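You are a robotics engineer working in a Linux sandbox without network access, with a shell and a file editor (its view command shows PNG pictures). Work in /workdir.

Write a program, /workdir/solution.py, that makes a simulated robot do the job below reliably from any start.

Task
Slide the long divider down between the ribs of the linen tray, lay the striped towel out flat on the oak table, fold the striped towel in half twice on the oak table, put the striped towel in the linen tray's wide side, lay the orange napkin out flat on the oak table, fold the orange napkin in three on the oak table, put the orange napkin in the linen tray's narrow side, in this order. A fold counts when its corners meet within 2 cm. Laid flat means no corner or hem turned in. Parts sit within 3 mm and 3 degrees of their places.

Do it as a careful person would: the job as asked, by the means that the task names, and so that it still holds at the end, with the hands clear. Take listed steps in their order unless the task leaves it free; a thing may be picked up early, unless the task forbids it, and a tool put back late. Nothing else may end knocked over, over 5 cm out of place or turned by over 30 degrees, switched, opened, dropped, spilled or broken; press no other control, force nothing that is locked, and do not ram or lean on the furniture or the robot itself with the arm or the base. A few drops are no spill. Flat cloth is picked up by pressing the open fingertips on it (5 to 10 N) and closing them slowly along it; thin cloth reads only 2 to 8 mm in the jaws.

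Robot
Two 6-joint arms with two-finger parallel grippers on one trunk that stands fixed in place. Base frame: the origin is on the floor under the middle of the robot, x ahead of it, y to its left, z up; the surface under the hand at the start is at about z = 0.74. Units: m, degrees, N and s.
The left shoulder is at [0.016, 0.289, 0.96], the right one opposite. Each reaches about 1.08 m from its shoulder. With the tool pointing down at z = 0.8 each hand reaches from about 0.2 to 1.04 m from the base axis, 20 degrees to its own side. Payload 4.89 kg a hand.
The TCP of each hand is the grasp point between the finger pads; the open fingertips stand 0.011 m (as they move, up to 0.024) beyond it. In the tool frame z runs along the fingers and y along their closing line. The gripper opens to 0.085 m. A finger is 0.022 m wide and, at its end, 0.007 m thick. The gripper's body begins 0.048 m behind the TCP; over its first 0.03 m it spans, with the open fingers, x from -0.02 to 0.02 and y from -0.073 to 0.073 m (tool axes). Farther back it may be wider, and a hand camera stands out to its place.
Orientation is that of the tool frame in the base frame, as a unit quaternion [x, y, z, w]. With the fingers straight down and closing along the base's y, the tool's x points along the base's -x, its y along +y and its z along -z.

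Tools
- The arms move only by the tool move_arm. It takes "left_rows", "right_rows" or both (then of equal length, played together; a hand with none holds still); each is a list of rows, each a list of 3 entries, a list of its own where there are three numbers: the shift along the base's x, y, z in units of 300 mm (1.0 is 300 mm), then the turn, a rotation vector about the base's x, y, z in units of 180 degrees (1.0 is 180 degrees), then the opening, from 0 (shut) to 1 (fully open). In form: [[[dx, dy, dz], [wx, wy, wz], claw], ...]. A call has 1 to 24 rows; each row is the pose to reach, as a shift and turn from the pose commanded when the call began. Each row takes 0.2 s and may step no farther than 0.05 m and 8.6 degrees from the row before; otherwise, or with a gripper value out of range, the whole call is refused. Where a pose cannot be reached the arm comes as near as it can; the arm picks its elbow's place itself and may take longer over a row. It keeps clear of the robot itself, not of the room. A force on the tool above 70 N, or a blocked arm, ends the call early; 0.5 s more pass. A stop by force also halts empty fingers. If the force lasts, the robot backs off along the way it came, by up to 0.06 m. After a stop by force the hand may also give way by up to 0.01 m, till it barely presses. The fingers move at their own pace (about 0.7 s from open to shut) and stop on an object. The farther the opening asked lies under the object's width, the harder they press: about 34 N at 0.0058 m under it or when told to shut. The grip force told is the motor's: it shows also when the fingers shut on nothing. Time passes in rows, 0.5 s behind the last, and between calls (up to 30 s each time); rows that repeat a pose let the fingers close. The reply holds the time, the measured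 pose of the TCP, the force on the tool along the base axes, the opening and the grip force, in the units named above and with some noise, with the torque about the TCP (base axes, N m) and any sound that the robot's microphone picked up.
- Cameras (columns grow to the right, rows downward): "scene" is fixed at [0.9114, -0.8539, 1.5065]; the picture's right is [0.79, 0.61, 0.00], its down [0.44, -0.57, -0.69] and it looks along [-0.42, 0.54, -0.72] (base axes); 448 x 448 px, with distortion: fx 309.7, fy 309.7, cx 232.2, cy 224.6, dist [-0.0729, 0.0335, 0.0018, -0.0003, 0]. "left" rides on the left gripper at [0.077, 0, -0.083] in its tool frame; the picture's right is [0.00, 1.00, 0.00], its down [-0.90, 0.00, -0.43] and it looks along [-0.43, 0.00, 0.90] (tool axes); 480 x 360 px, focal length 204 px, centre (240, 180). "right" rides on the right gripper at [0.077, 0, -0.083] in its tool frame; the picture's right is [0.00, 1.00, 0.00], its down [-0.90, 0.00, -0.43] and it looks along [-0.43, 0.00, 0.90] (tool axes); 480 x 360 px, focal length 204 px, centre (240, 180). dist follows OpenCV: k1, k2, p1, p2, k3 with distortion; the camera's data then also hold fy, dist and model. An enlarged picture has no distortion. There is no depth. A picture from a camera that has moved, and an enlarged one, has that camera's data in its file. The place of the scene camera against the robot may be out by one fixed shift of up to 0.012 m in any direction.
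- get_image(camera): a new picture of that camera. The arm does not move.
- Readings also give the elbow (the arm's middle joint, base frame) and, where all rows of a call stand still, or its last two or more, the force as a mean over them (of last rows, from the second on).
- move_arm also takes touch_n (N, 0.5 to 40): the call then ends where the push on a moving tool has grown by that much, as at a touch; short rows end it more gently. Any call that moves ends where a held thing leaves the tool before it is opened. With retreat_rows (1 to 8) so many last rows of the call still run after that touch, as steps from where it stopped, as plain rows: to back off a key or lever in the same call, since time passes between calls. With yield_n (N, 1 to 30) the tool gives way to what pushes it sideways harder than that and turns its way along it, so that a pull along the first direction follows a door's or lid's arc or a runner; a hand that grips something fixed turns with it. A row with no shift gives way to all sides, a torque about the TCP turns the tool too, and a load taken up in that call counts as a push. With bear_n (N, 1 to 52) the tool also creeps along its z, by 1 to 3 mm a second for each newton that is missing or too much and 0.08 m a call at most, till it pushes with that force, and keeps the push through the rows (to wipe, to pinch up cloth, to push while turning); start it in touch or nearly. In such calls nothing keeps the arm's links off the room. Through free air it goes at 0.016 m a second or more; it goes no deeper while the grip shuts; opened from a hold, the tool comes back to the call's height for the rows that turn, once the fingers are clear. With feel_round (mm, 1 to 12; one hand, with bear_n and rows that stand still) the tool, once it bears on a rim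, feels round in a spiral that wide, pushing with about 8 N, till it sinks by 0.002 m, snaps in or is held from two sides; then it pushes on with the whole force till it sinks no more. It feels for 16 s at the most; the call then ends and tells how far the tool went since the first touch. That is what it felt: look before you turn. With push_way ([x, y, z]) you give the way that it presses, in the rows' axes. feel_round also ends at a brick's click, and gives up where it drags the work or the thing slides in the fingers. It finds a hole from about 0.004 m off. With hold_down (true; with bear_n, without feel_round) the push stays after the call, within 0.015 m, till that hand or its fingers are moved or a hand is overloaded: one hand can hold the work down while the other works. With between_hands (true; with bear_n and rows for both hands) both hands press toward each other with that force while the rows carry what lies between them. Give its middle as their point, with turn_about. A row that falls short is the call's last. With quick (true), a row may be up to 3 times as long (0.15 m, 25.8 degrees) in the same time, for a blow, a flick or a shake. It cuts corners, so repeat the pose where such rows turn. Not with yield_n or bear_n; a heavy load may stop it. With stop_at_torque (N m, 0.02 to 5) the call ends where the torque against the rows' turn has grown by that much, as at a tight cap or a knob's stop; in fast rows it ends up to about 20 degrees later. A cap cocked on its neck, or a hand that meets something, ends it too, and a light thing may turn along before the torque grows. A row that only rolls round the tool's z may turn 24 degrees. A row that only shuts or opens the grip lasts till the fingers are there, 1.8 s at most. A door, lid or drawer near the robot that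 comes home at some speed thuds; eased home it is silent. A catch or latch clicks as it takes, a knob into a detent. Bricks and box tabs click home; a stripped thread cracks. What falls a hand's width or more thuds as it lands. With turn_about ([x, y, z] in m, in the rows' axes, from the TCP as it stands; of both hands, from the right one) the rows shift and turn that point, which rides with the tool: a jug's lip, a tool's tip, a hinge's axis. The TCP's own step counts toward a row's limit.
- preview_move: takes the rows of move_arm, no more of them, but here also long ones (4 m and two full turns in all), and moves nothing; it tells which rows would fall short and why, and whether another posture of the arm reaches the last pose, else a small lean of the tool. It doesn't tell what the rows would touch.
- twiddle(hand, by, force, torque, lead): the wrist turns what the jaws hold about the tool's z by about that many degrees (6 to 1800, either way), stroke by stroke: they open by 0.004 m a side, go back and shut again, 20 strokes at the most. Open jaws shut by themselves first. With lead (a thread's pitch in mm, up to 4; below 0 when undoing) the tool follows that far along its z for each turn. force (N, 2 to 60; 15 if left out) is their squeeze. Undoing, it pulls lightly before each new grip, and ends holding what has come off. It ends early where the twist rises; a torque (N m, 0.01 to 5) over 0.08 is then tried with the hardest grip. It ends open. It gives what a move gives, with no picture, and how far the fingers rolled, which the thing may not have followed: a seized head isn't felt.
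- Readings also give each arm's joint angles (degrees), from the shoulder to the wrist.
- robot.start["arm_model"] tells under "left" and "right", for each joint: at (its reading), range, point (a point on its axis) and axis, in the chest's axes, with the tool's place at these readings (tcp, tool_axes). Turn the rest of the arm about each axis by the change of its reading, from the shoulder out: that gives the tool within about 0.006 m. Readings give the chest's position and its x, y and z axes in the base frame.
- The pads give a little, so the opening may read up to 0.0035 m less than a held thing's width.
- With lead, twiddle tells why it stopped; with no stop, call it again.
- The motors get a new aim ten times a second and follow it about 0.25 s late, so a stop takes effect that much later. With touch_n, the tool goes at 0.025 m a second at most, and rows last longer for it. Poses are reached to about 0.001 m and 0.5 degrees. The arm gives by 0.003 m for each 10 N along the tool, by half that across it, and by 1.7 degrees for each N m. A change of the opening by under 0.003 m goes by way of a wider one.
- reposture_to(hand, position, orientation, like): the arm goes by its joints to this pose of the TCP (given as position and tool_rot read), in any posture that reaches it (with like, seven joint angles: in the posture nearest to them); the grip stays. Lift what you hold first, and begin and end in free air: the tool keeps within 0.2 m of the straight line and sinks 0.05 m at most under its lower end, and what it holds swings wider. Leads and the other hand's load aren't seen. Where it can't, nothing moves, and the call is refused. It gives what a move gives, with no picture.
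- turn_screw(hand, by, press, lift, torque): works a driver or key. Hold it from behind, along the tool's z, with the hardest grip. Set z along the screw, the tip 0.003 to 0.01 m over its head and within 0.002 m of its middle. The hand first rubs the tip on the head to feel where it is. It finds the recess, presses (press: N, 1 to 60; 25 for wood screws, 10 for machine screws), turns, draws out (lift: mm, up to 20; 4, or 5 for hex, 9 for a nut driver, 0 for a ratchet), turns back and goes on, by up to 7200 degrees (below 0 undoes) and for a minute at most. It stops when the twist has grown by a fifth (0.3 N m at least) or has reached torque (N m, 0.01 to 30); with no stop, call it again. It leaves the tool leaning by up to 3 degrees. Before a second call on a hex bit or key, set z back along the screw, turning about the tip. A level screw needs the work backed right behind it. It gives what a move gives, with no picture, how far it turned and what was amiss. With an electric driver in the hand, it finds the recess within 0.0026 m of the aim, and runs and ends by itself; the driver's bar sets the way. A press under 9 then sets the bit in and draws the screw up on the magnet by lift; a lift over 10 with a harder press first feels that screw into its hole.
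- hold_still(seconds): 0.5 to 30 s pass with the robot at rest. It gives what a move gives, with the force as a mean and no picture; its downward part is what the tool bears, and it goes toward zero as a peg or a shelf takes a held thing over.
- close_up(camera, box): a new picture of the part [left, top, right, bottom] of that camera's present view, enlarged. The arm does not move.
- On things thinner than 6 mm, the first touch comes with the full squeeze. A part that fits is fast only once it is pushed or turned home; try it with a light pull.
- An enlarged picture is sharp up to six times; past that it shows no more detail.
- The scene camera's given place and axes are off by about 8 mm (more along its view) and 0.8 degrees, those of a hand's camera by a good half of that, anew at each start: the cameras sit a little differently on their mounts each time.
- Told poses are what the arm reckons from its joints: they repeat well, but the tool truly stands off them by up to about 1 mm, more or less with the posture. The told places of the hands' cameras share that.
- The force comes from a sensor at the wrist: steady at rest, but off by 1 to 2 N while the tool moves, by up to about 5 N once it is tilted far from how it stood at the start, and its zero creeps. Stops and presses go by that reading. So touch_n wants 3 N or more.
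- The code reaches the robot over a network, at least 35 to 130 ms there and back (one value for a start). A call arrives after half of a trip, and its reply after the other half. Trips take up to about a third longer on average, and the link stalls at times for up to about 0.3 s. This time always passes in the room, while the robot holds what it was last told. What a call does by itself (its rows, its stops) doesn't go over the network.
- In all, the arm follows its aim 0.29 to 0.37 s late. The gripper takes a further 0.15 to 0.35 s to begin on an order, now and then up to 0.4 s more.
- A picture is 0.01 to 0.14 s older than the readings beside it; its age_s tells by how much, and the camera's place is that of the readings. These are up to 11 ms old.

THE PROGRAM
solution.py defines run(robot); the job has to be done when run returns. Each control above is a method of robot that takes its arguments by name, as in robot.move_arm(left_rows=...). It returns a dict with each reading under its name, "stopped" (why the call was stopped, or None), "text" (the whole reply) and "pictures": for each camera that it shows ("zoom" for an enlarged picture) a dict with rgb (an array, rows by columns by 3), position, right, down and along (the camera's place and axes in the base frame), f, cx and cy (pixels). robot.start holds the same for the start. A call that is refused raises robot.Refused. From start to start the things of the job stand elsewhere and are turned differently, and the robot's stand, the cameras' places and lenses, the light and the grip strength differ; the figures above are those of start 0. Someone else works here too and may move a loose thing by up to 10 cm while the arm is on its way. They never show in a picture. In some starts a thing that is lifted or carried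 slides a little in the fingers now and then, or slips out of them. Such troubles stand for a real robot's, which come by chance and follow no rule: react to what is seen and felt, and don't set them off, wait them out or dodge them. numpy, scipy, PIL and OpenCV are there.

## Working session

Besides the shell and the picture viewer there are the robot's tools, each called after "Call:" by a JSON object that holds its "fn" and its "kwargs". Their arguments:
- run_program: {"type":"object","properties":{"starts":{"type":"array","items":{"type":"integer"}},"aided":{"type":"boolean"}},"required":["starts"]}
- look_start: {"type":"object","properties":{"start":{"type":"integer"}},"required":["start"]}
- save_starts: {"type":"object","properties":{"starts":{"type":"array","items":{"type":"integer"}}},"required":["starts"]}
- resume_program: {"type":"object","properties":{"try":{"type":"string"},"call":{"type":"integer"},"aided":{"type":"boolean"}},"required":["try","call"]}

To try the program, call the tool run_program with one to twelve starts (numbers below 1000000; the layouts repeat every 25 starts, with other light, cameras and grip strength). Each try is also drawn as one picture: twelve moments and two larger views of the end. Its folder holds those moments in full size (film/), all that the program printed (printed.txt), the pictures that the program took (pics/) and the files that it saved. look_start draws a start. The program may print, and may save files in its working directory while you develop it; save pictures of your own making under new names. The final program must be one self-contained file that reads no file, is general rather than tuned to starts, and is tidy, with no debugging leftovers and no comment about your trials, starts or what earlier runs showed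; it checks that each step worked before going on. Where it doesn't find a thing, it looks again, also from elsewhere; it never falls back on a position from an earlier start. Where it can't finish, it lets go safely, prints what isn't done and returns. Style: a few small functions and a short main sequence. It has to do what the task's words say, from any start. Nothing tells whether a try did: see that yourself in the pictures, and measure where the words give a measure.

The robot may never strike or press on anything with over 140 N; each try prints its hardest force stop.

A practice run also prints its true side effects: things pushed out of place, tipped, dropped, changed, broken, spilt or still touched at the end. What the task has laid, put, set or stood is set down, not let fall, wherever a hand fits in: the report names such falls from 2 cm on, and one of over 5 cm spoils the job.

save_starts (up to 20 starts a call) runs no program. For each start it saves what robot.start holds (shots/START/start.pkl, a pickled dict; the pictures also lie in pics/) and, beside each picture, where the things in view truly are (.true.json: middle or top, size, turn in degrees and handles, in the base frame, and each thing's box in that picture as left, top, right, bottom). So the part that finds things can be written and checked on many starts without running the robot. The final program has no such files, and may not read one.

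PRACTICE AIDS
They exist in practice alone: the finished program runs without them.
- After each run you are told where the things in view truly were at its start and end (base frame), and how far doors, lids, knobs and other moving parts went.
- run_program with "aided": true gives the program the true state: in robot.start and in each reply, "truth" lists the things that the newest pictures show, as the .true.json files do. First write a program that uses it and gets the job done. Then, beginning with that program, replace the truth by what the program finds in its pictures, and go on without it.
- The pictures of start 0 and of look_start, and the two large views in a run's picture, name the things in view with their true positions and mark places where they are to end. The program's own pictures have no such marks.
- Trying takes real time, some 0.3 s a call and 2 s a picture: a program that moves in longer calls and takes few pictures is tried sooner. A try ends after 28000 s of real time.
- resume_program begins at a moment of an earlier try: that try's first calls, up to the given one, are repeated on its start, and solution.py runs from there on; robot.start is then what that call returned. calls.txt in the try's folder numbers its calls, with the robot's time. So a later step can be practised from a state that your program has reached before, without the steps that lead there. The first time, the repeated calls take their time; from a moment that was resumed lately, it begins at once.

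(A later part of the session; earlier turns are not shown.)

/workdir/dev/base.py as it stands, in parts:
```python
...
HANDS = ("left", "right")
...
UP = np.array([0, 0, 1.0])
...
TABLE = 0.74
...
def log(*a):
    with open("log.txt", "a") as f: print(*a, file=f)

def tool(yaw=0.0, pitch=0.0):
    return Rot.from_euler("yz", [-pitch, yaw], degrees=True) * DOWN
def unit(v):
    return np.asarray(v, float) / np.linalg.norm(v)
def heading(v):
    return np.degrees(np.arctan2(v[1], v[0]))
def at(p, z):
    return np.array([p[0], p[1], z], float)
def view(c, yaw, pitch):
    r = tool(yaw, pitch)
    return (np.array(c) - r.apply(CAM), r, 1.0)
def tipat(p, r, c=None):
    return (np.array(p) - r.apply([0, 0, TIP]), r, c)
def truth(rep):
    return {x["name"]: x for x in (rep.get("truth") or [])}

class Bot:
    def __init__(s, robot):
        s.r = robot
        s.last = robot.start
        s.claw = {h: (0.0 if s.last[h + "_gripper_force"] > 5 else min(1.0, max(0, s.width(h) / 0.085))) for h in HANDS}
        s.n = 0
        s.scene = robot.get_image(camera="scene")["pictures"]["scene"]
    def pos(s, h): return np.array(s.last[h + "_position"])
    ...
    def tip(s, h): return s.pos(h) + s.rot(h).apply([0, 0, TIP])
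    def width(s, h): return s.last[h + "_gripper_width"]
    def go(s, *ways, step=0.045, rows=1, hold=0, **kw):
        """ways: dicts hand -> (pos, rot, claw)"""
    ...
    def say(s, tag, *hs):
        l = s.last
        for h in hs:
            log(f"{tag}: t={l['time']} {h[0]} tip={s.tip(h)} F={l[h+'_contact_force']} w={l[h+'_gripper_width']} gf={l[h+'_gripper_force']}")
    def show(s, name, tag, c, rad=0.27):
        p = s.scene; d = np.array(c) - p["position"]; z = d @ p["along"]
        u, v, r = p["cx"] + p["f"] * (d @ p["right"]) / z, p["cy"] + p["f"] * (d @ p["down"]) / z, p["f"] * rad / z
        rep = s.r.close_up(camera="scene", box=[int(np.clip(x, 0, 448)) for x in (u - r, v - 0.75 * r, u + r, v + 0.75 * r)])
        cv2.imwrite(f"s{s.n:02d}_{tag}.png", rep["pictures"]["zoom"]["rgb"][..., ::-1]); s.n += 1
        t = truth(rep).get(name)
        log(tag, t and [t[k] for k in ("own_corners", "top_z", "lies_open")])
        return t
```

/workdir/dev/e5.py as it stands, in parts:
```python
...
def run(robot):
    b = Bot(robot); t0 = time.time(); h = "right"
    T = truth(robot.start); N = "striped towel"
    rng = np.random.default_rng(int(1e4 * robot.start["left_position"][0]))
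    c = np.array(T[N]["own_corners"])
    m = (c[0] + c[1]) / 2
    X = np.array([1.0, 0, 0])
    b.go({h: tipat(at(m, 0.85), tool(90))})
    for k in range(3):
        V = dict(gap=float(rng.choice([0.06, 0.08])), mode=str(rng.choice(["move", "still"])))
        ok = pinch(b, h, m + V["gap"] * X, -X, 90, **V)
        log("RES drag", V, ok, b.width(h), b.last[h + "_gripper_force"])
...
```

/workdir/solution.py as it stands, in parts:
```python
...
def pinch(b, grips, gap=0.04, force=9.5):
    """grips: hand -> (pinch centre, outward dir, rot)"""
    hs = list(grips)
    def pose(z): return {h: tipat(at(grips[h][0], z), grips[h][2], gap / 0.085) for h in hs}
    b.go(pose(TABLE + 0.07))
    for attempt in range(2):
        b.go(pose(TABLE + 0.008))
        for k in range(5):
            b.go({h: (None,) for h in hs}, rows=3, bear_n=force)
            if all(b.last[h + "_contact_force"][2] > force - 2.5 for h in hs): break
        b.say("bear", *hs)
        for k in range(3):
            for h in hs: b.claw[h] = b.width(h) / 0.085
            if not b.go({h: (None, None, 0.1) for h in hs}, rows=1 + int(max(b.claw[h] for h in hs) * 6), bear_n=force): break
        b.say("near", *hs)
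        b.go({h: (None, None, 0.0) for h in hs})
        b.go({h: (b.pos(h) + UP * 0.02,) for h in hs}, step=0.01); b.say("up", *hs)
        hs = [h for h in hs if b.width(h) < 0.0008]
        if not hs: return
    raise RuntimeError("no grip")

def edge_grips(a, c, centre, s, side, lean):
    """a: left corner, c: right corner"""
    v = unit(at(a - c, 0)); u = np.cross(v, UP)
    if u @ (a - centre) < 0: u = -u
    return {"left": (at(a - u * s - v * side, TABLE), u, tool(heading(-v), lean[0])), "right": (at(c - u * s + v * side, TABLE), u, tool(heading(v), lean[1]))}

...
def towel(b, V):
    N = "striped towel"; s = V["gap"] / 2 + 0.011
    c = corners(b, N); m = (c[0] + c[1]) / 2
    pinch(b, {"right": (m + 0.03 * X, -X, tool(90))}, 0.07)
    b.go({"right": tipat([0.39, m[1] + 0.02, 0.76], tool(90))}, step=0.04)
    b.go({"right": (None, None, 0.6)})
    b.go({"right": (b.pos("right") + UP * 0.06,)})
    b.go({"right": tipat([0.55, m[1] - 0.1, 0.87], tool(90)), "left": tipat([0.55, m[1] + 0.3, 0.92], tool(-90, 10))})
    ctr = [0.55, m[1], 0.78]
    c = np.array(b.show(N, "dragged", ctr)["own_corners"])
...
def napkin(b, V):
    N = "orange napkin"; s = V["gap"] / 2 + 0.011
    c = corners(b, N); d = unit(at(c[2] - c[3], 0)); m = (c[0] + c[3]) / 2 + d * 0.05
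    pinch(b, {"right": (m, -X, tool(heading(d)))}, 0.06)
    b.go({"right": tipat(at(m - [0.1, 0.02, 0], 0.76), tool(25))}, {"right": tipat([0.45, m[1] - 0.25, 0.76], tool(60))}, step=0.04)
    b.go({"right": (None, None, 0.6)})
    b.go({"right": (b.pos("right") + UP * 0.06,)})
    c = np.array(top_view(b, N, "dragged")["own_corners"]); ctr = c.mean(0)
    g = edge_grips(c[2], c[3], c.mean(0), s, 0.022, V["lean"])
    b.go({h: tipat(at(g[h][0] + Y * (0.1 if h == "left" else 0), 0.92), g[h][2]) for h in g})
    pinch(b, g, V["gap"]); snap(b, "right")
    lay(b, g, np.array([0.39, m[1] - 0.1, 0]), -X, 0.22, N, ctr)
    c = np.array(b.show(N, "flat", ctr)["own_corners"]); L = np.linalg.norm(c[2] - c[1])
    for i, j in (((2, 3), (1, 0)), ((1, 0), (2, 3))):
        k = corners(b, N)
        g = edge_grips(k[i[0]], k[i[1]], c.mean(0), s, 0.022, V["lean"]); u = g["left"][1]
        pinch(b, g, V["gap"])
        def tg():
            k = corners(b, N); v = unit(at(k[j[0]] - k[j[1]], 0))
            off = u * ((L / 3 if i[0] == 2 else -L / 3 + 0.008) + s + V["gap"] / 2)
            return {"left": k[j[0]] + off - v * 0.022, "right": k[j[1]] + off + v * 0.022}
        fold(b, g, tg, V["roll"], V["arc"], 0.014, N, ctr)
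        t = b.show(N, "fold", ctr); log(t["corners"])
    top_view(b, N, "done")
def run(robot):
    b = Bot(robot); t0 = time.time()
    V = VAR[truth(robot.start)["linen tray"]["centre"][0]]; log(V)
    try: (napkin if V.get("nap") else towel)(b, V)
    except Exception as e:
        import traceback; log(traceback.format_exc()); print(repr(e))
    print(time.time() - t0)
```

View /workdir/pics/m1.png

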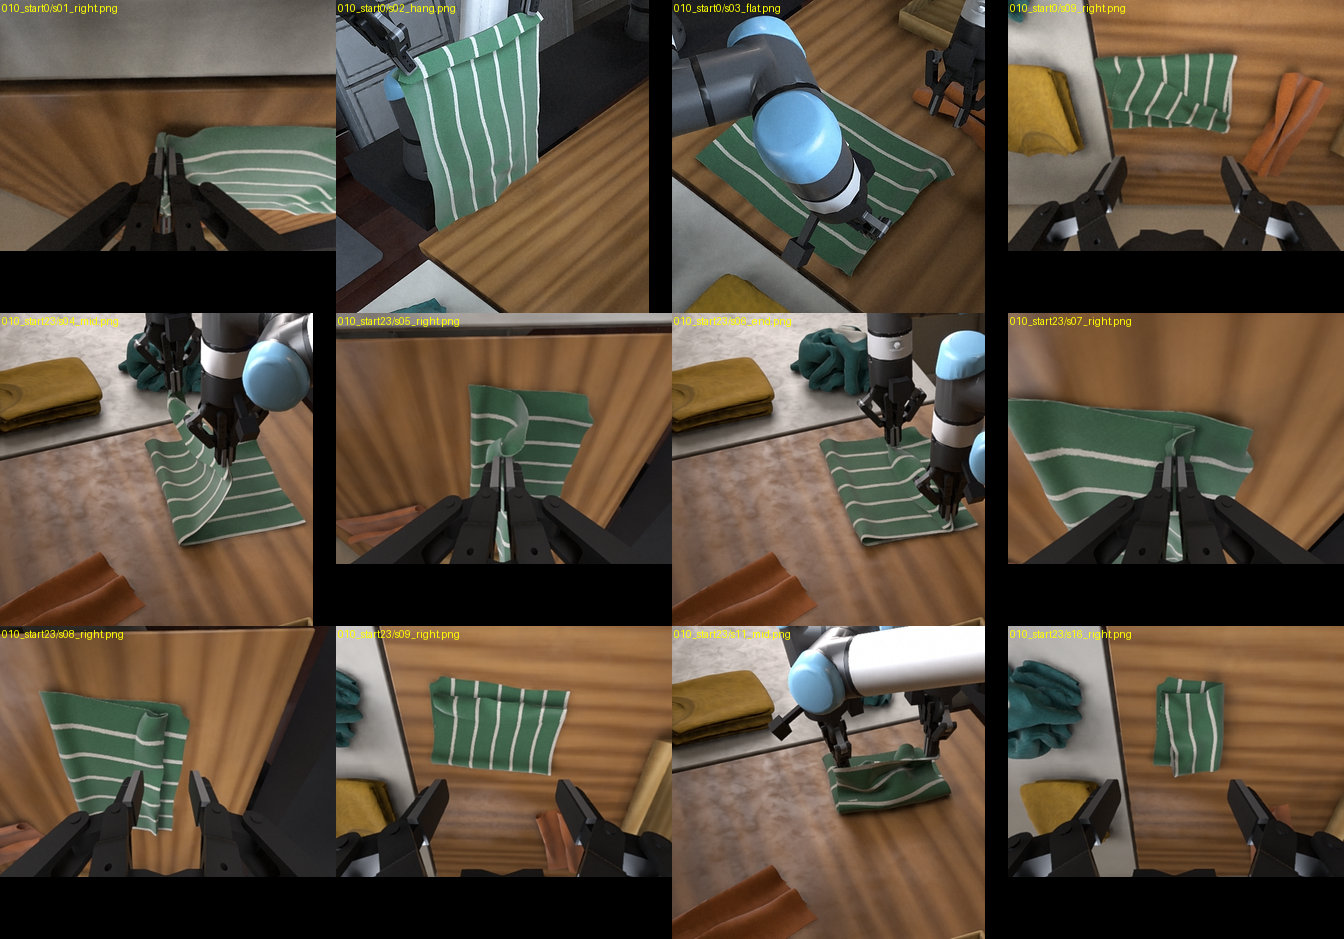

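```bash
cd /workdir; grep -e ^flat -e ^fold -e ^done -e ^dragged runs/010_start{9,1,12}/log.txt | cut -c9-170; cat > dev/cloth1.py <<'E'
X = np.array([1.0, 0, 0]); Y = np.array([0, 1.0, 0])
def snap(b, h, tag=""):
    cv2.imwrite(f"s{b.n:02d}_{h}{tag}.png", b.r.get_image(camera=h)["pictures"][h]["rgb"][..., ::-1]); b.n += 1
def Rz(a): return Rot.from_euler("z", a, degrees=True)
def press(b, hs, force):
    for k in range(5):
        b.go({h: (None,) for h in hs}, rows=2, bear_n=force)
        if all(b.last[h + "_contact_force"][2] > force * 0.72 for h in hs): break
def pinch(b, grips, gap=0.04, force=9.5, tries=3, steps=2, lift=0.02):
    """grips: hand -> (pinch centre, outward dir, rot)"""
    hs = list(grips)
    def pose(z): return {h: tipat(at(grips[h][0] - grips[h][1] * 0.006 * attempt, z), grips[h][2], gap / 0.085) for h in hs}
    attempt = 0
    b.go(pose(TABLE + 0.07))
    for attempt in range(tries):
        b.go(pose(TABLE + 0.03), pose(TABLE + 0.007))
        press(b, hs, force); b.say("bear", *hs)
        for k in range(3):
            if not b.go({h: (None, None, 0.0) for h in hs}, rows=steps, bear_n=force): break
        b.go({h: (b.pos(h) + UP * lift,) for h in hs}, step=0.012); b.say("up", *hs)
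        hs = [h for h in hs if b.width(h) < 0.0012]
        if not hs: return True
        b.go({h: (None, None, gap / 0.085) for h in hs})
    if tries > 1: raise RuntimeError("no grip")

def edge_grips(a, c, centre, s, side, lean):
    """a: left corner, c: right corner"""
    v = unit(at(a - c, 0)); u = np.cross(v, UP)
    if u @ (a - centre) < 0: u = -u
    return {"left": (at(a - u * s - v * side, TABLE), u, tool(heading(-v), lean[0])), "right": (at(c - u * s + v * side, TABLE), u, tool(heading(v), lean[1]))}

def unpinch(b, hs, u, gap, force):
    if force:
        press(b, hs, force)
        b.go({h: (b.pos(h) + u * gap / 2, None, gap / 0.085) for h in hs}, rows=4, hold=1, bear_n=force)
        b.go({h: (b.pos(h) + UP * 0.1,) for h in hs})
    else:
        b.go({h: (None, None, gap / 0.085) for h in hs})
        b.go({h: (b.pos(h) + UP * 0.004 + u * 0.05,) for h in hs}, {h: (b.pos(h) + UP * 0.1 + u * 0.03,) for h in hs}, step=0.025)

def hang(b, grips, top, u, length):
    mid = np.mean([g[0] for g in grips.values()], 0); u0 = next(iter(grips.values()))[1]
    turn = Rz(heading(u) - heading(u0))
    def pose(p, z, T=turn): return {h: tipat(at(p + T.apply(g[0] - mid), TABLE + z), T * g[2]) for h, g in grips.items()}
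    b.go(pose((mid + top) / 2, length * 0.7, Rot.identity()), pose(top, length + 0.03), step=0.035, hold=3); b.say("hang", *grips)
    return pose

def corners(b, name):
    return np.array(truth(b.last)[name]["own_corners"])
def top_view(b, name, tag):
    c = corners(b, name).mean(0)
    b.go({"left": tipat([0.5, max(c[1] + 0.42, 0.1), 0.95], tool(-90, 10)), "right": view([max(0.42, c[0]), c[1] - 0.05, 1.06], 90, -5)})
    snap(b, "right", tag)
    return b.show(name, tag, c)
E
cat > dev/e7.py <<'E'
VAR = {0.662: dict(gap=0.04, kind="d", rel=3, steps=2),   #2
       0.657: dict(gap=0.04, kind="d", rel=0, steps=1),  #3
       0.619: dict(gap=0.04, kind="d", rel=5, steps=1),  #5
       0.73: dict(gap=0.04, kind="d", rel=0, steps=2),   #6
       0.704: dict(gap=0.04, kind="d", rel=3, steps=3),   #14
       0.712: dict(gap=0.036, kind="diag", rel=3, roll=0, steps=2),  #9
       0.593: dict(gap=0.036, kind="diag", rel=0, roll=25, steps=2),  #11
       0.633: dict(gap=0.032, kind="small", rel=3, roll=20, steps=2),  #23
       0.653: dict(nap=1, gap=0.04, kind="d", rel=3, steps=2),  #1
       0.746: dict(nap=1, gap=0.04, kind="d", rel=0, steps=1),  #4
       0.663: dict(nap=1, gap=0.036, kind="diag", rel=3, roll=25, steps=2),  #12
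       0.715: dict(nap=1, gap=0.032, kind="small", rel=0, roll=25, steps=2)}  #15
LEAN = (10, 5)
def order(c, e):
    return e if (c[e[0]] - c[e[1]]) @ [0.4, 1, 0] > 0 else e[::-1]
def flatten(b, V, N, L, ctr, first):
    for k in range(4):
        c = corners(b, N); e = order(c, (3, 2) if k % 2 == 0 else (0, 1))
        g = edge_grips(c[e[0]], c[e[1]], c.mean(0), 0.031, 0.022, LEAN)
        b.go({h: tipat(at(g[h][0], 0.86), g[h][2]) for h in g})
        pinch(b, g, 0.04, steps=V["steps"])
        u = X * np.sign(g["left"][1][0]); H = L - 0.05; end = ctr + u * (L / 2 - 0.05)
        pose = hang(b, g, end - u * (H + 0.03), u, H)
        b.go(pose(end - u * 0.04, 0.03), pose(end, 0.006), step=0.03); b.say("laid", *g)
        unpinch(b, HANDS, u, 0.04, V["rel"])
        t = b.show(N, "flat", ctr); c = corners(b, N)
        log("SIDES", np.linalg.norm(c - np.roll(c, 1, 0), axis=1), t["lies_open"], t["top_z"])
        if t["lies_open"] > 0.96: return
def over(b, V, N, e, target, ctr):
    c = corners(b, N); e = order(c, e); gap = V["gap"]
    g = edge_grips(c[e[0]], c[e[1]], ctr, gap / 2 + 0.007, 0.02, LEAN if V["kind"] == "small" else (0, 0))
    u = g["left"][1]; v = unit(at(c[e[0]] - c[e[1]], 0)); out = {"left": v, "right": -v}; spin = {h: 0 for h in g}
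    back = {h: u * (gap + 0.007) - out[h] * 0.02 for h in g}
    if V["kind"] == "diag":
        for h, i in zip(HANDS, e):
            d = unit(u + out[h]); a = np.degrees(np.arcsin(np.cross(u, d)[2]))
            g[h] = (at(c[i] - d * (gap / 2 + 0.016), TABLE), d, Rz(a) * g[h][2]); spin[h] = -2 * a
            back[h] = unit(u - out[h]) * (gap + 0.016)
    b.go({h: tipat(at(g[h][0], 0.84), g[h][2]) for h in g})
    pinch(b, g, gap, steps=V["steps"])
    def way(t):
        w = {}
        for (h, (p, d, r)), q in zip(g.items(), target()):
            q = q + back[h]; f = (1 - np.cos(np.pi * t)) / 2
            z = TABLE + max(0.016 + 0.35 * np.linalg.norm(at(q - p, 0)) * np.sin(np.pi * t) ** 1.5, 0.025 if t < 0.5 else 0)
            w[h] = tipat(at(p + (q - p) * f, z), Rz(spin[h] * f) * Rot.from_rotvec(np.cross(d, UP) * np.radians(V["roll"]) * f) * r)
        return w
    ts = np.linspace(0, 1, 13)[1:]
    b.go(*[way(t) for t in ts[:8]], step=0.03)
    b.go(*[way(t) for t in ts[8:]], step=0.02); b.say("end", *g); b.show(N, "end", ctr); snap(b, "right", "end")
    b.go({h: (None, None, 0.3) for h in g})
    b.go({h: (b.pos(h) + UP * 0.006 - unit(back[h]) * 0.035,) for h in g}, {h: tipat(b.tip(h) + UP * 0.1, g[h][2]) for h in g}, step=0.02)
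def drape(b, V, N, L, n, ctr):
    c = corners(b, N); e = (0, 1) if c[0][0] > c[3][0] else (2, 3); f = order(c, (2, 3) if e == (0, 1) else (0, 1)); e = order(c, e)
    g = edge_grips(c[e[0]], c[e[1]], c.mean(0), 0.031, 0.022, LEAN)
    b.go({h: tipat(at(g[h][0], 0.86), g[h][2]) for h in g})
    pinch(b, g, 0.04, steps=V["steps"])
    u = X; s = 0.051; H = L - s; P = L / n; d = u * (-1) ** (n - 1)
    p0 = ctr - d * P / 2
    pose = hang(b, g, p0 - d * 0.04, u, H); log("hung", corners(b, N).tolist())
    b.go(pose(p0 + d * 0.02, H - 0.01), pose(p0 + d * (P + 0.02), H - P), step=0.02); b.show(N, "p1", ctr); snap(b, "right", "p1")
    p0 = at(corners(b, N)[list(f)].mean(0), 0)
    if n == 2:
        b.go(pose(p0 + d * (s + 0.03), 0.035), step=0.02); b.show(N, "p2", ctr)
        p0 = at(corners(b, N)[list(f)].mean(0), 0)
        b.go(pose(p0 + d * s, 0.009), step=0.015)
    else:
        b.go(pose(p0, H - 2 * P + 0.005), step=0.015); b.show(N, "p2", ctr); snap(b, "right", "p2")
        b.go(pose(p0 + d * (P - s), 0.012), step=0.01)
    b.show(N, "end", ctr); snap(b, "right", "end")
    unpinch(b, HANDS, u, 0.04, V["rel"])
def trials(b, N, rng, places):
    for k in range(4):
        p, u, ids = places(k)
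        W = dict(gap=float(rng.choice([0.04, 0.06])), force=float(rng.choice([5, 10, 20]))); m = float(rng.choice([0.011, 0.011, -0.004]))
        r = Rot.from_rotvec(np.cross(UP, u) * np.radians(5 if m < 0 else 0)) * tool(0)
        pinch(b, {"right": (p - u * (W["gap"] / 2 + m), u, r)}, tries=1, steps=3, lift=0.04, **W)
        log("ML", W, m, b.width("right"), corners(b, N)[ids, 2]); snap(b, "right", "ml"); b.show(N, "ml", p, 0.15)
        b.go({"right": tipat(at(b.tip("right"), TABLE + 0.01), tool(0))}); unpinch(b, ["right"], u * 0.3, W["gap"], 3)
def towel(b, V, rng):
    N = "striped towel"
    c = corners(b, N); m = (c[0] + c[1]) / 2
    pinch(b, {"right": (m + 0.03 * X, -X, tool(90))}, 0.07, steps=4)
    b.go({"right": tipat([0.43, m[1] + 0.02, 0.76], tool(90))}, step=0.04)
    b.go({"right": (None, None, 0.6)})
    b.go({"right": (b.pos("right") + UP * 0.06,)})
    b.go({"right": tipat([0.55, m[1] - 0.1, 0.87], tool(90)), "left": tipat([0.55, m[1] + 0.3, 0.92], tool(-90, 10))})
    ctr = np.array([0.56, m[1] + 0.01, 0.76])
    flatten(b, V, N, 0.415, ctr, 0)
    c = corners(b, N); near, far = ((0, 1), (2, 3)) if c[0][0] < c[3][0] else ((2, 3), (0, 1))
    if V["kind"] == "d": drape(b, V, N, 0.415, 2, ctr - X * 0.03)
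    else: over(b, V, N, near, lambda: corners(b, N)[list(order(c, far))], ctr)
    t = top_view(b, N, "fold1"); c = corners(b, N); log(t); log("ERR1", c[0] - c[3], c[1] - c[2])
    def places(k):
        c = corners(b, N); ids = [0, 3] if k % 2 else [1, 2]; sg = np.sign(c[ids[0]][1] - c[:, 1].mean())
        return np.array([c[ids, 0].min() - 0.022, sg * (sg * c[ids, 1]).min(), 0]), Y * sg, ids
    trials(b, N, rng, places)
def napkin(b, V, rng):
    N = "orange napkin"
    c = corners(b, N); d = unit(at(c[2] - c[3], 0)); m = (c[0] + c[3]) / 2 + d * 0.05
    pinch(b, {"right": (m, -X, tool(heading(d)))}, 0.06, steps=3)
    b.go({"right": tipat(at(m - [0.1, 0.02, 0], 0.76), tool(25))}, {"right": tipat([0.47, m[1] - 0.25, 0.76], tool(60))}, step=0.04)
    b.go({"right": (None, None, 0.6)})
    b.go({"right": (b.pos("right") + UP * 0.06,)})
    top_view(b, N, "dragged"); ctr = np.array([0.55, m[1] - 0.1, 0.76]); L = 0.263
    flatten(b, V, N, L, ctr, 0)
    c = corners(b, N); near, far = ((0, 1), (2, 3)) if c[0][0] < c[3][0] else ((2, 3), (0, 1))
    if V["kind"] == "d": drape(b, V, N, L, 3, ctr)
    else:
        over(b, V, N, near, lambda: corners(b, N)[list(order(c, far))] - X * L / 3, c.mean(0))
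        b.show(N, "fold1", ctr)
        over(b, V, N, far, lambda: corners(b, N)[list(order(c, near))] - X * (L / 3 - 0.008), c.mean(0))
    t = top_view(b, N, "done"); log(t)
    def places(k):
        c = corners(b, N); ids = [0, 3] if k % 2 else [1, 2]; sg = np.sign(c[ids[0]][1] - c[:, 1].mean())
        return np.array([c[ids, 0].mean(), sg * (sg * c[ids, 1]).min(), 0]), Y * sg, ids
    trials(b, N, rng, places)
def run(robot):
    b = Bot(robot); t0 = time.time()
    V = VAR[truth(robot.start)["linen tray"]["centre"][0]]; log(V)
    rng = np.random.default_rng(int(1e4 * robot.start["left_position"][0]))
    try: (napkin if V.get("nap") else towel)(b, V, rng)
    except Exception as e:
        import traceback; log(traceback.format_exc()); print(repr(e))
    print(time.time() - t0)
E
cat dev/base.py dev/cloth1.py dev/e7.py > solution.py
```

```text
_start9/log.txt:dragged [[[0.427, -0.244, 0.741], [0.614, -0.071, 0.741], [0.517, 0.008, 0.741], [0.396, -0.23, 0.741]], 0.779, 0.39]
_start9/log.txt:flat [[[0.499, -0.203, 0.741], [0.609, -0.028, 0.741], [0.368, 0.088, 0.741], [0.37, -0.157, 0.741]], 0.772, 0.7]
_start9/log.txt:fold [[[0.492, -0.254, 0.741], [0.539, -0.061, 0.741], [0.422, -0.025, 0.76], [0.367, -0.215, 0.741]], 0.772, 0.54]
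_start9/log.txt:fold [[[0.344, -0.244, 0.741], [0.4, -0.016, 0.751], [0.389, 0.012, 0.741], [0.366, -0.214, 0.74]], 0.772, 0.3]
_start9/log.txt:done [[[0.344, -0.244, 0.741], [0.4, -0.016, 0.751], [0.389, 0.012, 0.741], [0.366, -0.214, 0.74]], 0.772, 0.3]
_start1/log.txt:dragged [[[0.464, -0.44, 0.742], [0.621, -0.23, 0.741], [0.539, -0.162, 0.741], [0.403, -0.391, 0.741]], 0.771, 0.48]
_start1/log.txt:flat [[[0.505, -0.395, 0.741], [0.603, -0.149, 0.741], [0.404, -0.074, 0.741], [0.395, -0.341, 0.741]], 0.774, 0.7]
_start12/log.txt:dragged [[[0.43, -0.229, 0.741], [0.645, -0.166, 0.741], [0.522, -0.088, 0.741], [0.412, -0.309, 0.741]], 0.789, 0.38]
_start12/log.txt:flat [[[0.439, -0.297, 0.741], [0.608, -0.101, 0.741], [0.38, 0.006, 0.743], [0.379, -0.233, 0.741]], 0.78, 0.67]
```

Call:
{"fn": "run_program", "kwargs": {"starts": [2,3,5,6,14,9,11,23,1,4,12,15], "aided": true}}

```text
start 2: the program ran to its end; ended at 178 s after 121 calls; force stops 0; side effects: none; picture: runs/011_start2/film.png
truly, at the start (base frame, m): linen tray middle [0.662, 0.382, 0.762], turned -88.0 degrees; long divider middle [0.684, 0.641, 0.777], turned 2.0 degrees; striped towel middle [0.83, -0.22, 0.745], its own corners [[0.747, -0.079, 0.741], [0.749, -0.364, 0.741], [0.952, -0.356, 0.741], [0.918, -0.072, 0.741]], 48% lying open; oak table top [0.63, 0.22, 0.74], turned -90.0 degrees; linen tray's wide side top [0.66, 0.453, 0.745], turned -88.0 degrees; orange napkin middle [0.849, 0.046, 0.744], its own corners [[0.712, 0.045, 0.741], [0.965, -0.018, 0.741], [0.994, 0.108, 0.741], [0.734, 0.134, 0.741]], 52% lying open; linen tray's narrow side top [0.665, 0.281, 0.745], turned -88.0 degrees; divider stand middle [0.684, 0.641, 0.755], turned 2.0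 degrees
truly, at the end (base frame, m): linen tray middle [0.662, 0.382, 0.762], turned -88.0 degrees; long divider middle [0.684, 0.641, 0.777], turned 2.0 degrees; striped towel middle [0.577, -0.239, 0.745], its own corners [[0.689, -0.098, 0.741], [0.689, -0.381, 0.741], [0.616, -0.376, 0.743], [0.658, -0.128, 0.752]], 49% lying open; oak table top [0.63, 0.22, 0.74], turned -90.0 degrees; linen tray's wide side top [0.66, 0.453, 0.745], turned -88.0 degrees; orange napkin middle [0.849, 0.046, 0.744], its own corners [[0.712, 0.045, 0.741], [0.965, -0.018, 0.741], [0.994, 0.108, 0.741], [0.734, 0.134, 0.741]], 52% lying open; linen tray's narrow side top [0.665, 0.281, 0.745], turned -88.0 degrees; folded yellow t-shirt middle [0.715, -0.555, 0.771], turned -89.0 degrees; folded yellow t-shirt middle [0.725, -0.551, 0.75], turned -91.0 degrees
482.19106245040894

start 3: the program ran to its end; ended at 279 s after 159 calls; force stops 3, the hardest at 70 N; side effects: none; picture: runs/011_start3/film.png
truly, at the start (base frame, m): linen tray middle [0.657, 0.279, 0.762], turned -91.0 degrees; long divider middle [0.694, 0.562, 0.777], turned 5.0 degrees; striped towel middle [0.84, -0.324, 0.745], its own corners [[0.772, -0.177, 0.741], [0.748, -0.461, 0.741], [0.951, -0.47, 0.741], [0.941, -0.185, 0.741]], 49% lying open; oak table top [0.63, 0.12, 0.74], turned -90.0 degrees; linen tray's wide side top [0.658, 0.35, 0.745], turned -91.0 degrees; orange napkin middle [0.801, -0.022, 0.744], its own corners [[0.676, -0.074, 0.741], [0.933, -0.03, 0.741], [0.906, 0.095, 0.741], [0.658, 0.006, 0.741]], 52% lying open; linen tray's narrow side top [0.655, 0.178, 0.745], turned -91.0 degrees; divider stand middle [0.694, 0.562, 0.755], turned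 5.0 degrees
truly, at the end (base frame, m): linen tray middle [0.657, 0.279, 0.762], turned -91.0 degrees; long divider middle [0.694, 0.562, 0.777], turned 5.0 degrees; striped towel middle [0.419, -0.315, 0.745], its own corners [[0.475, -0.165, 0.741], [0.483, -0.46, 0.741], [0.404, -0.461, 0.743], [0.371, -0.168, 0.745]], 33% lying open; oak table top [0.63, 0.12, 0.74], turned -90.0 degrees; linen tray's wide side top [0.658, 0.35, 0.745], turned -91.0 degrees; orange napkin middle [0.801, -0.022, 0.744], its own corners [[0.676, -0.074, 0.741], [0.933, -0.03, 0.741], [0.906, 0.095, 0.741], [0.658, 0.006, 0.741]], 52% lying open; linen tray's narrow side top [0.655, 0.178, 0.745], turned -91.0 degrees
815.7135117053986

start 5: the program ran to its end; ended at 311 s after 186 calls; force stops 4, the hardest at 70 N; side effects: none; picture: runs/011_start5/film.png
truly, at the start (base frame, m): linen tray middle [0.619, 0.294, 0.762], turned -88.0 degrees; long divider middle [0.621, 0.555, 0.777], turned 7.0 degrees; striped towel middle [0.739, -0.323, 0.745], its own corners [[0.673, -0.175, 0.741], [0.64, -0.459, 0.741], [0.848, -0.472, 0.741], [0.842, -0.186, 0.741]], 49% lying open; oak table top [0.58, 0.12, 0.74], turned -90.0 degrees; linen tray's wide side top [0.617, 0.365, 0.745], turned -88.0 degrees; orange napkin middle [0.796, -0.032, 0.744], its own corners [[0.66, -0.022, 0.741], [0.907, -0.104, 0.741], [0.946, 0.018, 0.741], [0.688, 0.065, 0.741]], 52% lying open; linen tray's narrow side top [0.623, 0.193, 0.745], turned -88.0 degrees; divider stand middle [0.621, 0.555, 0.755], turned 7.0 degrees
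truly, at the end (base frame, m): linen tray middle [0.619, 0.294, 0.762], turned -88.0 degrees; long divider middle [0.621, 0.555, 0.777], turned 7.0 degrees; striped towel middle [0.49, -0.348, 0.746], its own corners [[0.599, -0.208, 0.741], [0.557, -0.492, 0.743], [0.497, -0.501, 0.745], [0.49, -0.217, 0.743]], 40% lying open; oak table top [0.58, 0.12, 0.74], turned -90.0 degrees; linen tray's wide side top [0.617, 0.365, 0.745], turned -88.0 degrees; orange napkin middle [0.796, -0.032, 0.744], its own corners [[0.66, -0.022, 0.741], [0.907, -0.104, 0.741], [0.946, 0.018, 0.741], [0.688, 0.065, 0.741]], 52% lying open; linen tray's narrow side top [0.623, 0.193, 0.745], turned -88.0 degrees; teal t-shirt middle [0.389, -0.659, 0.773], its own corners (two of the hem, then the upper outer ends) [[0.434, -0.653, 0.743], [0.393, -0.647, 0.741], [0.342, -0.587, 0.741], [0.408, -0.761, 0.741]], the middle of its top edge [0.335, -0.673, 0.747], 21% lying open
877.9295189380646

start 6: the program ran to its end; ended at 270 s after 145 calls; force stops 0; side effects: none; picture: runs/011_start6/film.png
truly, at the start (base frame, m): linen tray middle [0.73, 0.33, 0.762], turned -86.0 degrees; long divider middle [0.768, 0.616, 0.777], turned -11.0 degrees; striped towel middle [0.824, -0.284, 0.745], its own corners [[0.755, -0.138, 0.741], [0.735, -0.422, 0.741], [0.937, -0.428, 0.741], [0.922, -0.143, 0.741]], 49% lying open; oak table top [0.68, 0.17, 0.74], turned -90.0 degrees; linen tray's wide side top [0.725, 0.401, 0.745], turned -86.0 degrees; orange napkin middle [0.839, -0.003, 0.744], its own corners [[0.724, -0.08, 0.741], [0.972, 0.007, 0.741], [0.927, 0.129, 0.741], [0.694, 0.008, 0.741]], 52% lying open; linen tray's narrow side top [0.737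, 0.229, 0.745], turned -86.0 degrees
truly, at the end (base frame, m): linen tray middle [0.73, 0.33, 0.762], turned -86.0 degrees; long divider middle [0.768, 0.616, 0.777], turned -11.0 degrees; striped towel middle [0.516, -0.173, 0.75], its own corners [[0.574, -0.087, 0.741], [0.643, -0.266, 0.743], [0.571, -0.322, 0.741], [0.506, -0.088, 0.742]], 32% lying open; oak table top [0.68, 0.17, 0.74], turned -90.0 degrees; linen tray's wide side top [0.725, 0.401, 0.745], turned -86.0 degrees; orange napkin middle [0.839, -0.003, 0.744], its own corners [[0.724, -0.08, 0.741], [0.972, 0.007, 0.741], [0.927, 0.129, 0.741], [0.694, 0.008, 0.741]], 52% lying open; linen tray's narrow side top [0.737, 0.229, 0.745], turned -86.0 degrees
792.9006516933441

start 14: the program ran to its end; ended at 293 s after 164 calls; force stops 0; side effects: none; picture: runs/011_start14/film.png
truly, at the start (base frame, m): linen tray middle [0.704, 0.284, 0.762], turned -87.0 degrees; long divider middle [0.755, 0.558, 0.777], turned -4.0 degrees; striped towel middle [0.879, -0.327, 0.745], its own corners [[0.797, -0.188, 0.741], [0.8, -0.471, 0.741], [1.002, -0.462, 0.741], [0.966, -0.179, 0.741]], 48% lying open; oak table top [0.68, 0.12, 0.74], turned -90.0 degrees; linen tray's wide side top [0.7, 0.355, 0.745], turned -87.0 degrees; orange napkin middle [0.869, -0.046, 0.744], its own corners [[0.745, -0.105, 0.741], [1.001, -0.054, 0.741], [0.974, 0.072, 0.741], [0.726, -0.015, 0.741]], 52% lying open; linen tray's narrow side top [0.709, 0.183, 0.745], turned -87.0 degrees; divider stand middle [0.755, 0.558, 0.755], turned -4.0 degrees
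truly, at the end (base frame, m): linen tray middle [0.704, 0.284, 0.762], turned -87.0 degrees; long divider middle [0.755, 0.558, 0.777], turned -4.0 degrees; striped towel middle [0.523, -0.417, 0.746], its own corners [[0.601, -0.265, 0.749], [0.611, -0.555, 0.753], [0.553, -0.522, 0.744], [0.57, -0.265, 0.745]], 41% lying open; oak table top [0.68, 0.12, 0.74], turned -90.0 degrees; linen tray's wide side top [0.7, 0.355, 0.745], turned -87.0 degrees; orange napkin middle [0.869, -0.046, 0.744], its own corners [[0.745, -0.105, 0.741], [1.001, -0.054, 0.741], [0.974, 0.072, 0.741], [0.726, -0.015, 0.741]], 52% lying open; linen tray's narrow side top [0.709, 0.183, 0.745], turned -87.0 degrees; teal t-shirt middle [0.489, -0.659, 0.773], its own corners (two of the hem, then the upper outer ends) [[0.534, -0.653, 0.743], [0.493, -0.647, 0.741], [0.442, -0.587, 0.741], [0.508, -0.761, 0.741]], the middle of its top edge [0.435, -0.673, 0.747], 21% lying open; folded yellow t-shirt middle [0.765, -0.655, 0.771], turned -89.0 degrees; folded yellow t-shirt middle [0.775, -0.651, 0.75], turned -91.0 degrees
889.2382757663727

start 9: the program ran to its end; ended at 285 s after 167 calls; force stops 0; side effects: none; picture: runs/011_start9/film.png
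truly, at the start (base frame, m): linen tray middle [0.712, 0.38, 0.762], turned -92.0 degrees; long divider middle [0.732, 0.618, 0.777], turned 0.0 degrees; striped towel middle [0.886, -0.227, 0.745], its own corners [[0.815, -0.082, 0.741], [0.799, -0.368, 0.741], [1.001, -0.37, 0.741], [0.983, -0.084, 0.741]], 49% lying open; oak table top [0.68, 0.22, 0.74], turned -90.0 degrees; linen tray's wide side top [0.715, 0.451, 0.745], turned -92.0 degrees; orange napkin middle [0.83, 0.066, 0.747], its own corners [[0.714, -0.011, 0.742], [0.962, 0.057, 0.741], [0.935, 0.179, 0.741], [0.689, 0.085, 0.741]], 46% lying open; linen tray's narrow side top [0.708, 0.279, 0.745], turned -92.0 degrees
truly, at the end (base frame, m): linen tray middle [0.712, 0.38, 0.762], turned -92.0 degrees; long divider middle [0.732, 0.618, 0.777], turned 0.0 degrees; striped towel middle [0.634, -0.262, 0.749], its own corners [[0.529, -0.218, 0.76], [0.638, -0.305, 0.757], [0.72, -0.388, 0.741], [0.673, -0.101, 0.741]], 37% lying open; oak table top [0.68, 0.22, 0.74], turned -90.0 degrees; linen tray's wide side top [0.715, 0.451, 0.745], turned -92.0 degrees; orange napkin middle [0.83, 0.066, 0.747], its own corners [[0.714, -0.011, 0.742], [0.962, 0.057, 0.741], [0.935, 0.179, 0.741], [0.689, 0.085, 0.741]], 46% lying open; linen tray's narrow side top [0.708, 0.279, 0.745], turned -92.0 degrees; teal t-shirt middle [0.489, -0.559, 0.773], its own corners (two of the hem, then the upper outer ends) [[0.534, -0.553, 0.743], [0.493, -0.547, 0.741], [0.442, -0.487, 0.741], [0.508, -0.661, 0.741]], the middle of its top edge [0.435, -0.573, 0.747], 21% lying open; folded yellow t-shirt middle [0.765, -0.555, 0.771], turned -89.0 degrees; folded yellow t-shirt middle [0.775, -0.551,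 0.75], turned -91.0 degrees
680.206755399704

start 11: the program ran to its end; ended at 100 s after 49 calls; force stops 0; side effects: none; picture: runs/011_start11/film.png
truly, at the start (base frame, m): linen tray middle [0.593, 0.337, 0.762], turned -91.0 degrees; long divider middle [0.626, 0.596, 0.777], turned 2.0 degrees; striped towel middle [0.777, -0.282, 0.745], its own corners [[0.708, -0.136, 0.741], [0.687, -0.421, 0.741], [0.89, -0.427, 0.741], [0.875, -0.141, 0.741]], 48% lying open; oak table top [0.58, 0.17, 0.74], turned -90.0 degrees; linen tray's wide side top [0.594, 0.408, 0.745], turned -91.0 degrees; orange napkin middle [0.724, -0.026, 0.744], its own corners [[0.587, -0.043, 0.741], [0.846, -0.077, 0.741], [0.861, 0.052, 0.741], [0.599, 0.048, 0.741]], 52% lying open; linen tray's narrow side top [0.59, 0.236, 0.745], turned -91.0 degrees
truly, at the end (base frame, m): linen tray middle [0.593, 0.337, 0.762], turned -91.0 degrees; long divider middle [0.626, 0.596, 0.777], turned 2.0 degrees; striped towel middle [0.532, -0.257, 0.741], its own corners [[0.327, -0.098, 0.743], [0.304, -0.381, 0.741], [0.738, -0.413, 0.741], [0.761, -0.129, 0.741]], 99% lying open; oak table top [0.58, 0.17, 0.74], turned -90.0 degrees; linen tray's wide side top [0.594, 0.408, 0.745], turned -91.0 degrees; orange napkin middle [0.724, -0.026, 0.744], its own corners [[0.587, -0.043, 0.741], [0.846, -0.077, 0.741], [0.861, 0.052, 0.741], [0.599, 0.048, 0.741]], 52% lying open; linen tray's narrow side top [0.59, 0.236, 0.745], turned -91.0 degrees; teal t-shirt middle [0.389, -0.609, 0.773], its own corners (two of the hem, then the upper outer ends) [[0.434, -0.603, 0.743], [0.393, -0.597, 0.741], [0.342, -0.537, 0.741], [0.408, -0.711, 0.741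]], the middle of its top edge [0.335, -0.623, 0.747], 21% lying open; folded yellow t-shirt middle [0.665, -0.605, 0.771], turned -89.0 degrees
RuntimeError('no grip')
256.7228639125824

start 23: the program ran to its end; ended at 248 s after 149 calls; force stops 0; side effects: none; picture: runs/011_start23/film.png
truly, at the start (base frame, m): linen tray middle [0.633, 0.339, 0.762], turned -91.0 degrees; long divider middle [0.652, 0.614, 0.777], turned 1.0 degrees; striped towel middle [0.736, -0.271, 0.745], its own corners [[0.659, -0.129, 0.741], [0.651, -0.412, 0.741], [0.853, -0.412, 0.741], [0.83, -0.127, 0.741]], 48% lying open; oak table top [0.58, 0.17, 0.74], turned -90.0 degrees; linen tray's wide side top [0.633, 0.41, 0.745], turned -91.0 degrees; orange napkin middle [0.793, -0.007, 0.744], its own corners [[0.672, -0.077, 0.742], [0.926, -0.009, 0.741], [0.893, 0.116, 0.741], [0.649, 0.017, 0.741]], 53% lying open; linen tray's narrow side top [0.631, 0.238, 0.745], turned -91.0 degrees; divider stand middle [0.652, 0.614, 0.755], turned 1.0 degrees
truly, at the end (base frame, m): linen tray middle [0.633, 0.339, 0.762], turned -91.0 degrees; long divider middle [0.652, 0.614, 0.777], turned 1.0 degrees; striped towel middle [0.631, -0.327, 0.747], its own corners [[0.585, -0.19, 0.741], [0.591, -0.442, 0.75], [0.755, -0.445, 0.741], [0.638, -0.176, 0.741]], 38% lying open; oak table top [0.58, 0.17, 0.74], turned -90.0 degrees; linen tray's wide side top [0.633, 0.41, 0.745], turned -91.0 degrees; orange napkin middle [0.793, -0.007, 0.744], its own corners [[0.672, -0.077, 0.741], [0.926, -0.009, 0.741], [0.893, 0.116, 0.741], [0.649, 0.017, 0.741]], 53% lying open; linen tray's narrow side top [0.631, 0.238, 0.745], turned -91.0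 degrees; folded yellow t-shirt middle [0.665, -0.605, 0.771], turned -89.0 degrees; folded yellow t-shirt middle [0.675, -0.601, 0.75], turned -91.0 degrees; teal t-shirt middle [0.389, -0.609, 0.773], its own corners (two of the hem, then the upper outer ends) [[0.434, -0.603, 0.743], [0.393, -0.597, 0.741], [0.342, -0.537, 0.741], [0.408, -0.711, 0.741]], the middle of its top edge [0.335, -0.623, 0.747], 21% lying open
truly, parts that move: second window handle turns from 0 (shut) to 90 (open) degrees: 0 at the start, 0 to 0 on the way, 0 at the end
692.9669032096863

start 1: the program ran to its end; ended at 253 s after 171 calls; force stops 0; side effects: none; picture: runs/011_start1/film.png
truly, at the start (base frame, m): linen tray middle [0.653, 0.242, 0.762], turned -90.0 degrees; long divider middle [0.711, 0.519, 0.777], turned 11.0 degrees; striped towel middle [0.779, -0.384, 0.745], its own corners [[0.71, -0.237, 0.741], [0.686, -0.52, 0.741], [0.887, -0.532, 0.741], [0.881, -0.245, 0.741]], 48% lying open; oak table top [0.63, 0.07, 0.74], turned -90.0 degrees; linen tray's wide side top [0.653, 0.313, 0.745], turned -90.0 degrees; orange napkin middle [0.841, -0.095, 0.744], its own corners [[0.729, -0.174, 0.741], [0.974, -0.082, 0.741], [0.927, 0.037, 0.741], [0.696, -0.088, 0.741]], 53% lying open; linen tray's narrow side top [0.653, 0.141, 0.745], turned -90.0 degrees; divider stand middle [0.711, 0.519, 0.755], turned 11.0 degrees
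truly, at the end (base frame, m): linen tray middle [0.653, 0.242, 0.762], turned -90.0 degrees; long divider middle [0.711, 0.519, 0.777], turned 11.0 degrees; striped towel middle [0.772, -0.383, 0.744], its own corners [[0.696, -0.239, 0.741], [0.679, -0.512, 0.741], [0.887, -0.532, 0.741], [0.881, -0.245, 0.741]], 51% lying open; oak table top [0.63, 0.07, 0.74], turned -90.0 degrees; linen tray's wide side top [0.653, 0.313, 0.745], turned -90.0 degrees; orange napkin middle [0.594, -0.166, 0.748], its own corners [[0.635, -0.301, 0.741], [0.646, -0.05, 0.741], [0.542, -0.039, 0.741], [0.573, -0.246, 0.741]], 47% lying open; linen tray's narrow side top [0.653, 0.141, 0.745], turned -90.0 degrees; divider stand middle [0.711, 0.519, 0.755], turned 11.0 degrees
841.3673131465912

start 4: the program ran to its end; ended at 248 s after 152 calls; force stops 0; side effects: none; picture: runs/011_start4/film.png
truly, at the start (base frame, m): linen tray middle [0.746, 0.24, 0.762], turned -91.0 degrees; long divider middle [0.795, 0.512, 0.777], turned 10.0 degrees; striped towel middle [0.93, -0.379, 0.745], its own corners [[0.862, -0.232, 0.741], [0.837, -0.514, 0.741], [1.039, -0.526, 0.741], [1.032, -0.241, 0.741]], 48% lying open; oak table top [0.73, 0.07, 0.74], turned -90.0 degrees; linen tray's wide side top [0.747, 0.311, 0.745], turned -91.0 degrees; orange napkin middle [0.899, -0.093, 0.744], its own corners [[0.763, -0.097, 0.741], [1.018, -0.153, 0.741], [1.043, -0.027, 0.741], [0.78, -0.009, 0.741]], 52% lying open; linen tray's narrow side top [0.745, 0.139, 0.745], turned -91.0 degrees
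truly, at the end (base frame, m): linen tray middle [0.746, 0.24, 0.762], turned -91.0 degrees; long divider middle [0.795, 0.512, 0.777], turned 10.0 degrees; striped towel middle [0.93, -0.379, 0.745], its own corners [[0.862, -0.232, 0.741], [0.837, -0.514, 0.741], [1.039, -0.526, 0.741], [1.032, -0.241, 0.741]], 48% lying open; oak table top [0.73, 0.07, 0.74], turned -90.0 degrees; linen tray's wide side top [0.747, 0.311, 0.745], turned -91.0 degrees; orange napkin middle [0.587, -0.161, 0.747], its own corners [[0.614, -0.291, 0.741], [0.658, -0.101, 0.741], [0.566, -0.025, 0.741], [0.547, -0.286, 0.753]], 35% lying open; linen tray's narrow side top [0.745, 0.139, 0.745], turned -91.0 degrees; divider stand middle [0.795, 0.512, 0.755], turned 10.0 degrees
745.7018008232117

start 12: the program ran to its end; ended at 168 s after 87 calls; force stops 0; side effects: ln napkin is still touched; picture: runs/011_start12/film.png
truly, at the start (base frame, m): linen tray middle [0.663, 0.286, 0.762], turned -87.0 degrees; long divider middle [0.693, 0.541, 0.777], turned 6.0 degrees; striped towel middle [0.83, -0.32, 0.745], its own corners [[0.751, -0.177, 0.741], [0.747, -0.463, 0.741], [0.947, -0.46, 0.741], [0.922, -0.174, 0.741]], 49% lying open; oak table top [0.63, 0.12, 0.74], turned -90.0 degrees; linen tray's wide side top [0.659, 0.357, 0.745], turned -87.0 degrees; orange napkin middle [0.867, -0.045, 0.747], its own corners [[0.732, -0.075, 0.741], [0.987, -0.103, 0.741], [1.004, 0.028, 0.741], [0.741, 0.023, 0.741]], 46% lying open; linen tray's narrow side top [0.668, 0.185, 0.745], turned -87.0 degrees; divider stand middle [0.693, 0.541, 0.755], turned 6.0 degrees
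truly, at the end (base frame, m): linen tray middle [0.663, 0.286, 0.762], turned -87.0 degrees; long divider middle [0.693, 0.541, 0.777], turned 6.0 degrees; striped towel middle [0.83, -0.32, 0.745], its own corners [[0.751, -0.177, 0.741], [0.747, -0.463, 0.741], [0.947, -0.46, 0.741], [0.922, -0.174, 0.741]], 49% lying open; oak table top [0.63, 0.12, 0.74], turned -90.0 degrees; linen tray's wide side top [0.659, 0.357, 0.745], turned -87.0 degrees; orange napkin middle [0.582, -0.125, 0.745], its own corners [[0.695, -0.242, 0.741], [0.645, 0.005, 0.741], [0.499, -0.026, 0.763], [0.629, -0.23, 0.742]], 56% lying open; linen tray's narrow side top [0.668, 0.185, 0.745], turned -87.0 degrees; folded yellow t-shirt middle [0.725, -0.65, 0.75], turned -91.0 degrees; folded yellow t-shirt middle [0.715, -0.654, 0.771], turned -89.0 degrees
RuntimeError('no grip')
444.32302260398865

start 15: the program ran to its end; ended at 272 s after 156 calls; force stops 0; side effects: none; picture: runs/011_start15/film.png
truly, at the start (base frame, m): linen tray middle [0.715, 0.288, 0.762], turned -93.0 degrees; long divider middle [0.733, 0.567, 0.777], turned 6.0 degrees; striped towel middle [0.849, -0.331, 0.745], its own corners [[0.78, -0.185, 0.741], [0.757, -0.467, 0.741], [0.959, -0.478, 0.741], [0.95, -0.192, 0.741]], 49% lying open; oak table top [0.68, 0.12, 0.74], turned -90.0 degrees; linen tray's wide side top [0.718, 0.359, 0.745], turned -93.0 degrees; orange napkin middle [0.835, -0.08, 0.744], its own corners [[0.707, -0.131, 0.741], [0.967, -0.097, 0.741], [0.949, 0.03, 0.741], [0.695, -0.039, 0.741]], 52% lying open; linen tray's narrow side top [0.71, 0.187, 0.745], turned -93.0 degrees; divider stand middle [0.733, 0.567, 0.755], turned 6.0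 degrees
truly, at the end (base frame, m): linen tray middle [0.715, 0.288, 0.762], turned -93.0 degrees; long divider middle [0.733, 0.567, 0.777], turned 6.0 degrees; striped towel middle [0.849, -0.331, 0.745], its own corners [[0.78, -0.185, 0.741], [0.757, -0.467, 0.741], [0.959, -0.478, 0.741], [0.95, -0.192, 0.741]], 49% lying open; oak table top [0.68, 0.12, 0.74], turned -90.0 degrees; linen tray's wide side top [0.718, 0.359, 0.745], turned -93.0 degrees; orange napkin middle [0.506, -0.143, 0.748], its own corners [[0.516, -0.27, 0.741], [0.501, -0.055, 0.763], [0.463, -0.023, 0.741], [0.558, -0.221, 0.741]], 33% lying open; linen tray's narrow side top [0.71, 0.187, 0.745], turned -93.0 degrees; teal t-shirt middle [0.489, -0.659, 0.773], its own corners (two of the hem, then the upper outer ends) [[0.534, -0.653, 0.743], [0.493, -0.647, 0.741], [0.442, -0.587, 0.741], [0.508, -0.761, 0.741]], the middle of its top edge [0.435, -0.673, 0.747], 21% lying open; divider stand middle [0.733, 0.567, 0.755], turned 6.0 degrees
868.4334676265717
```

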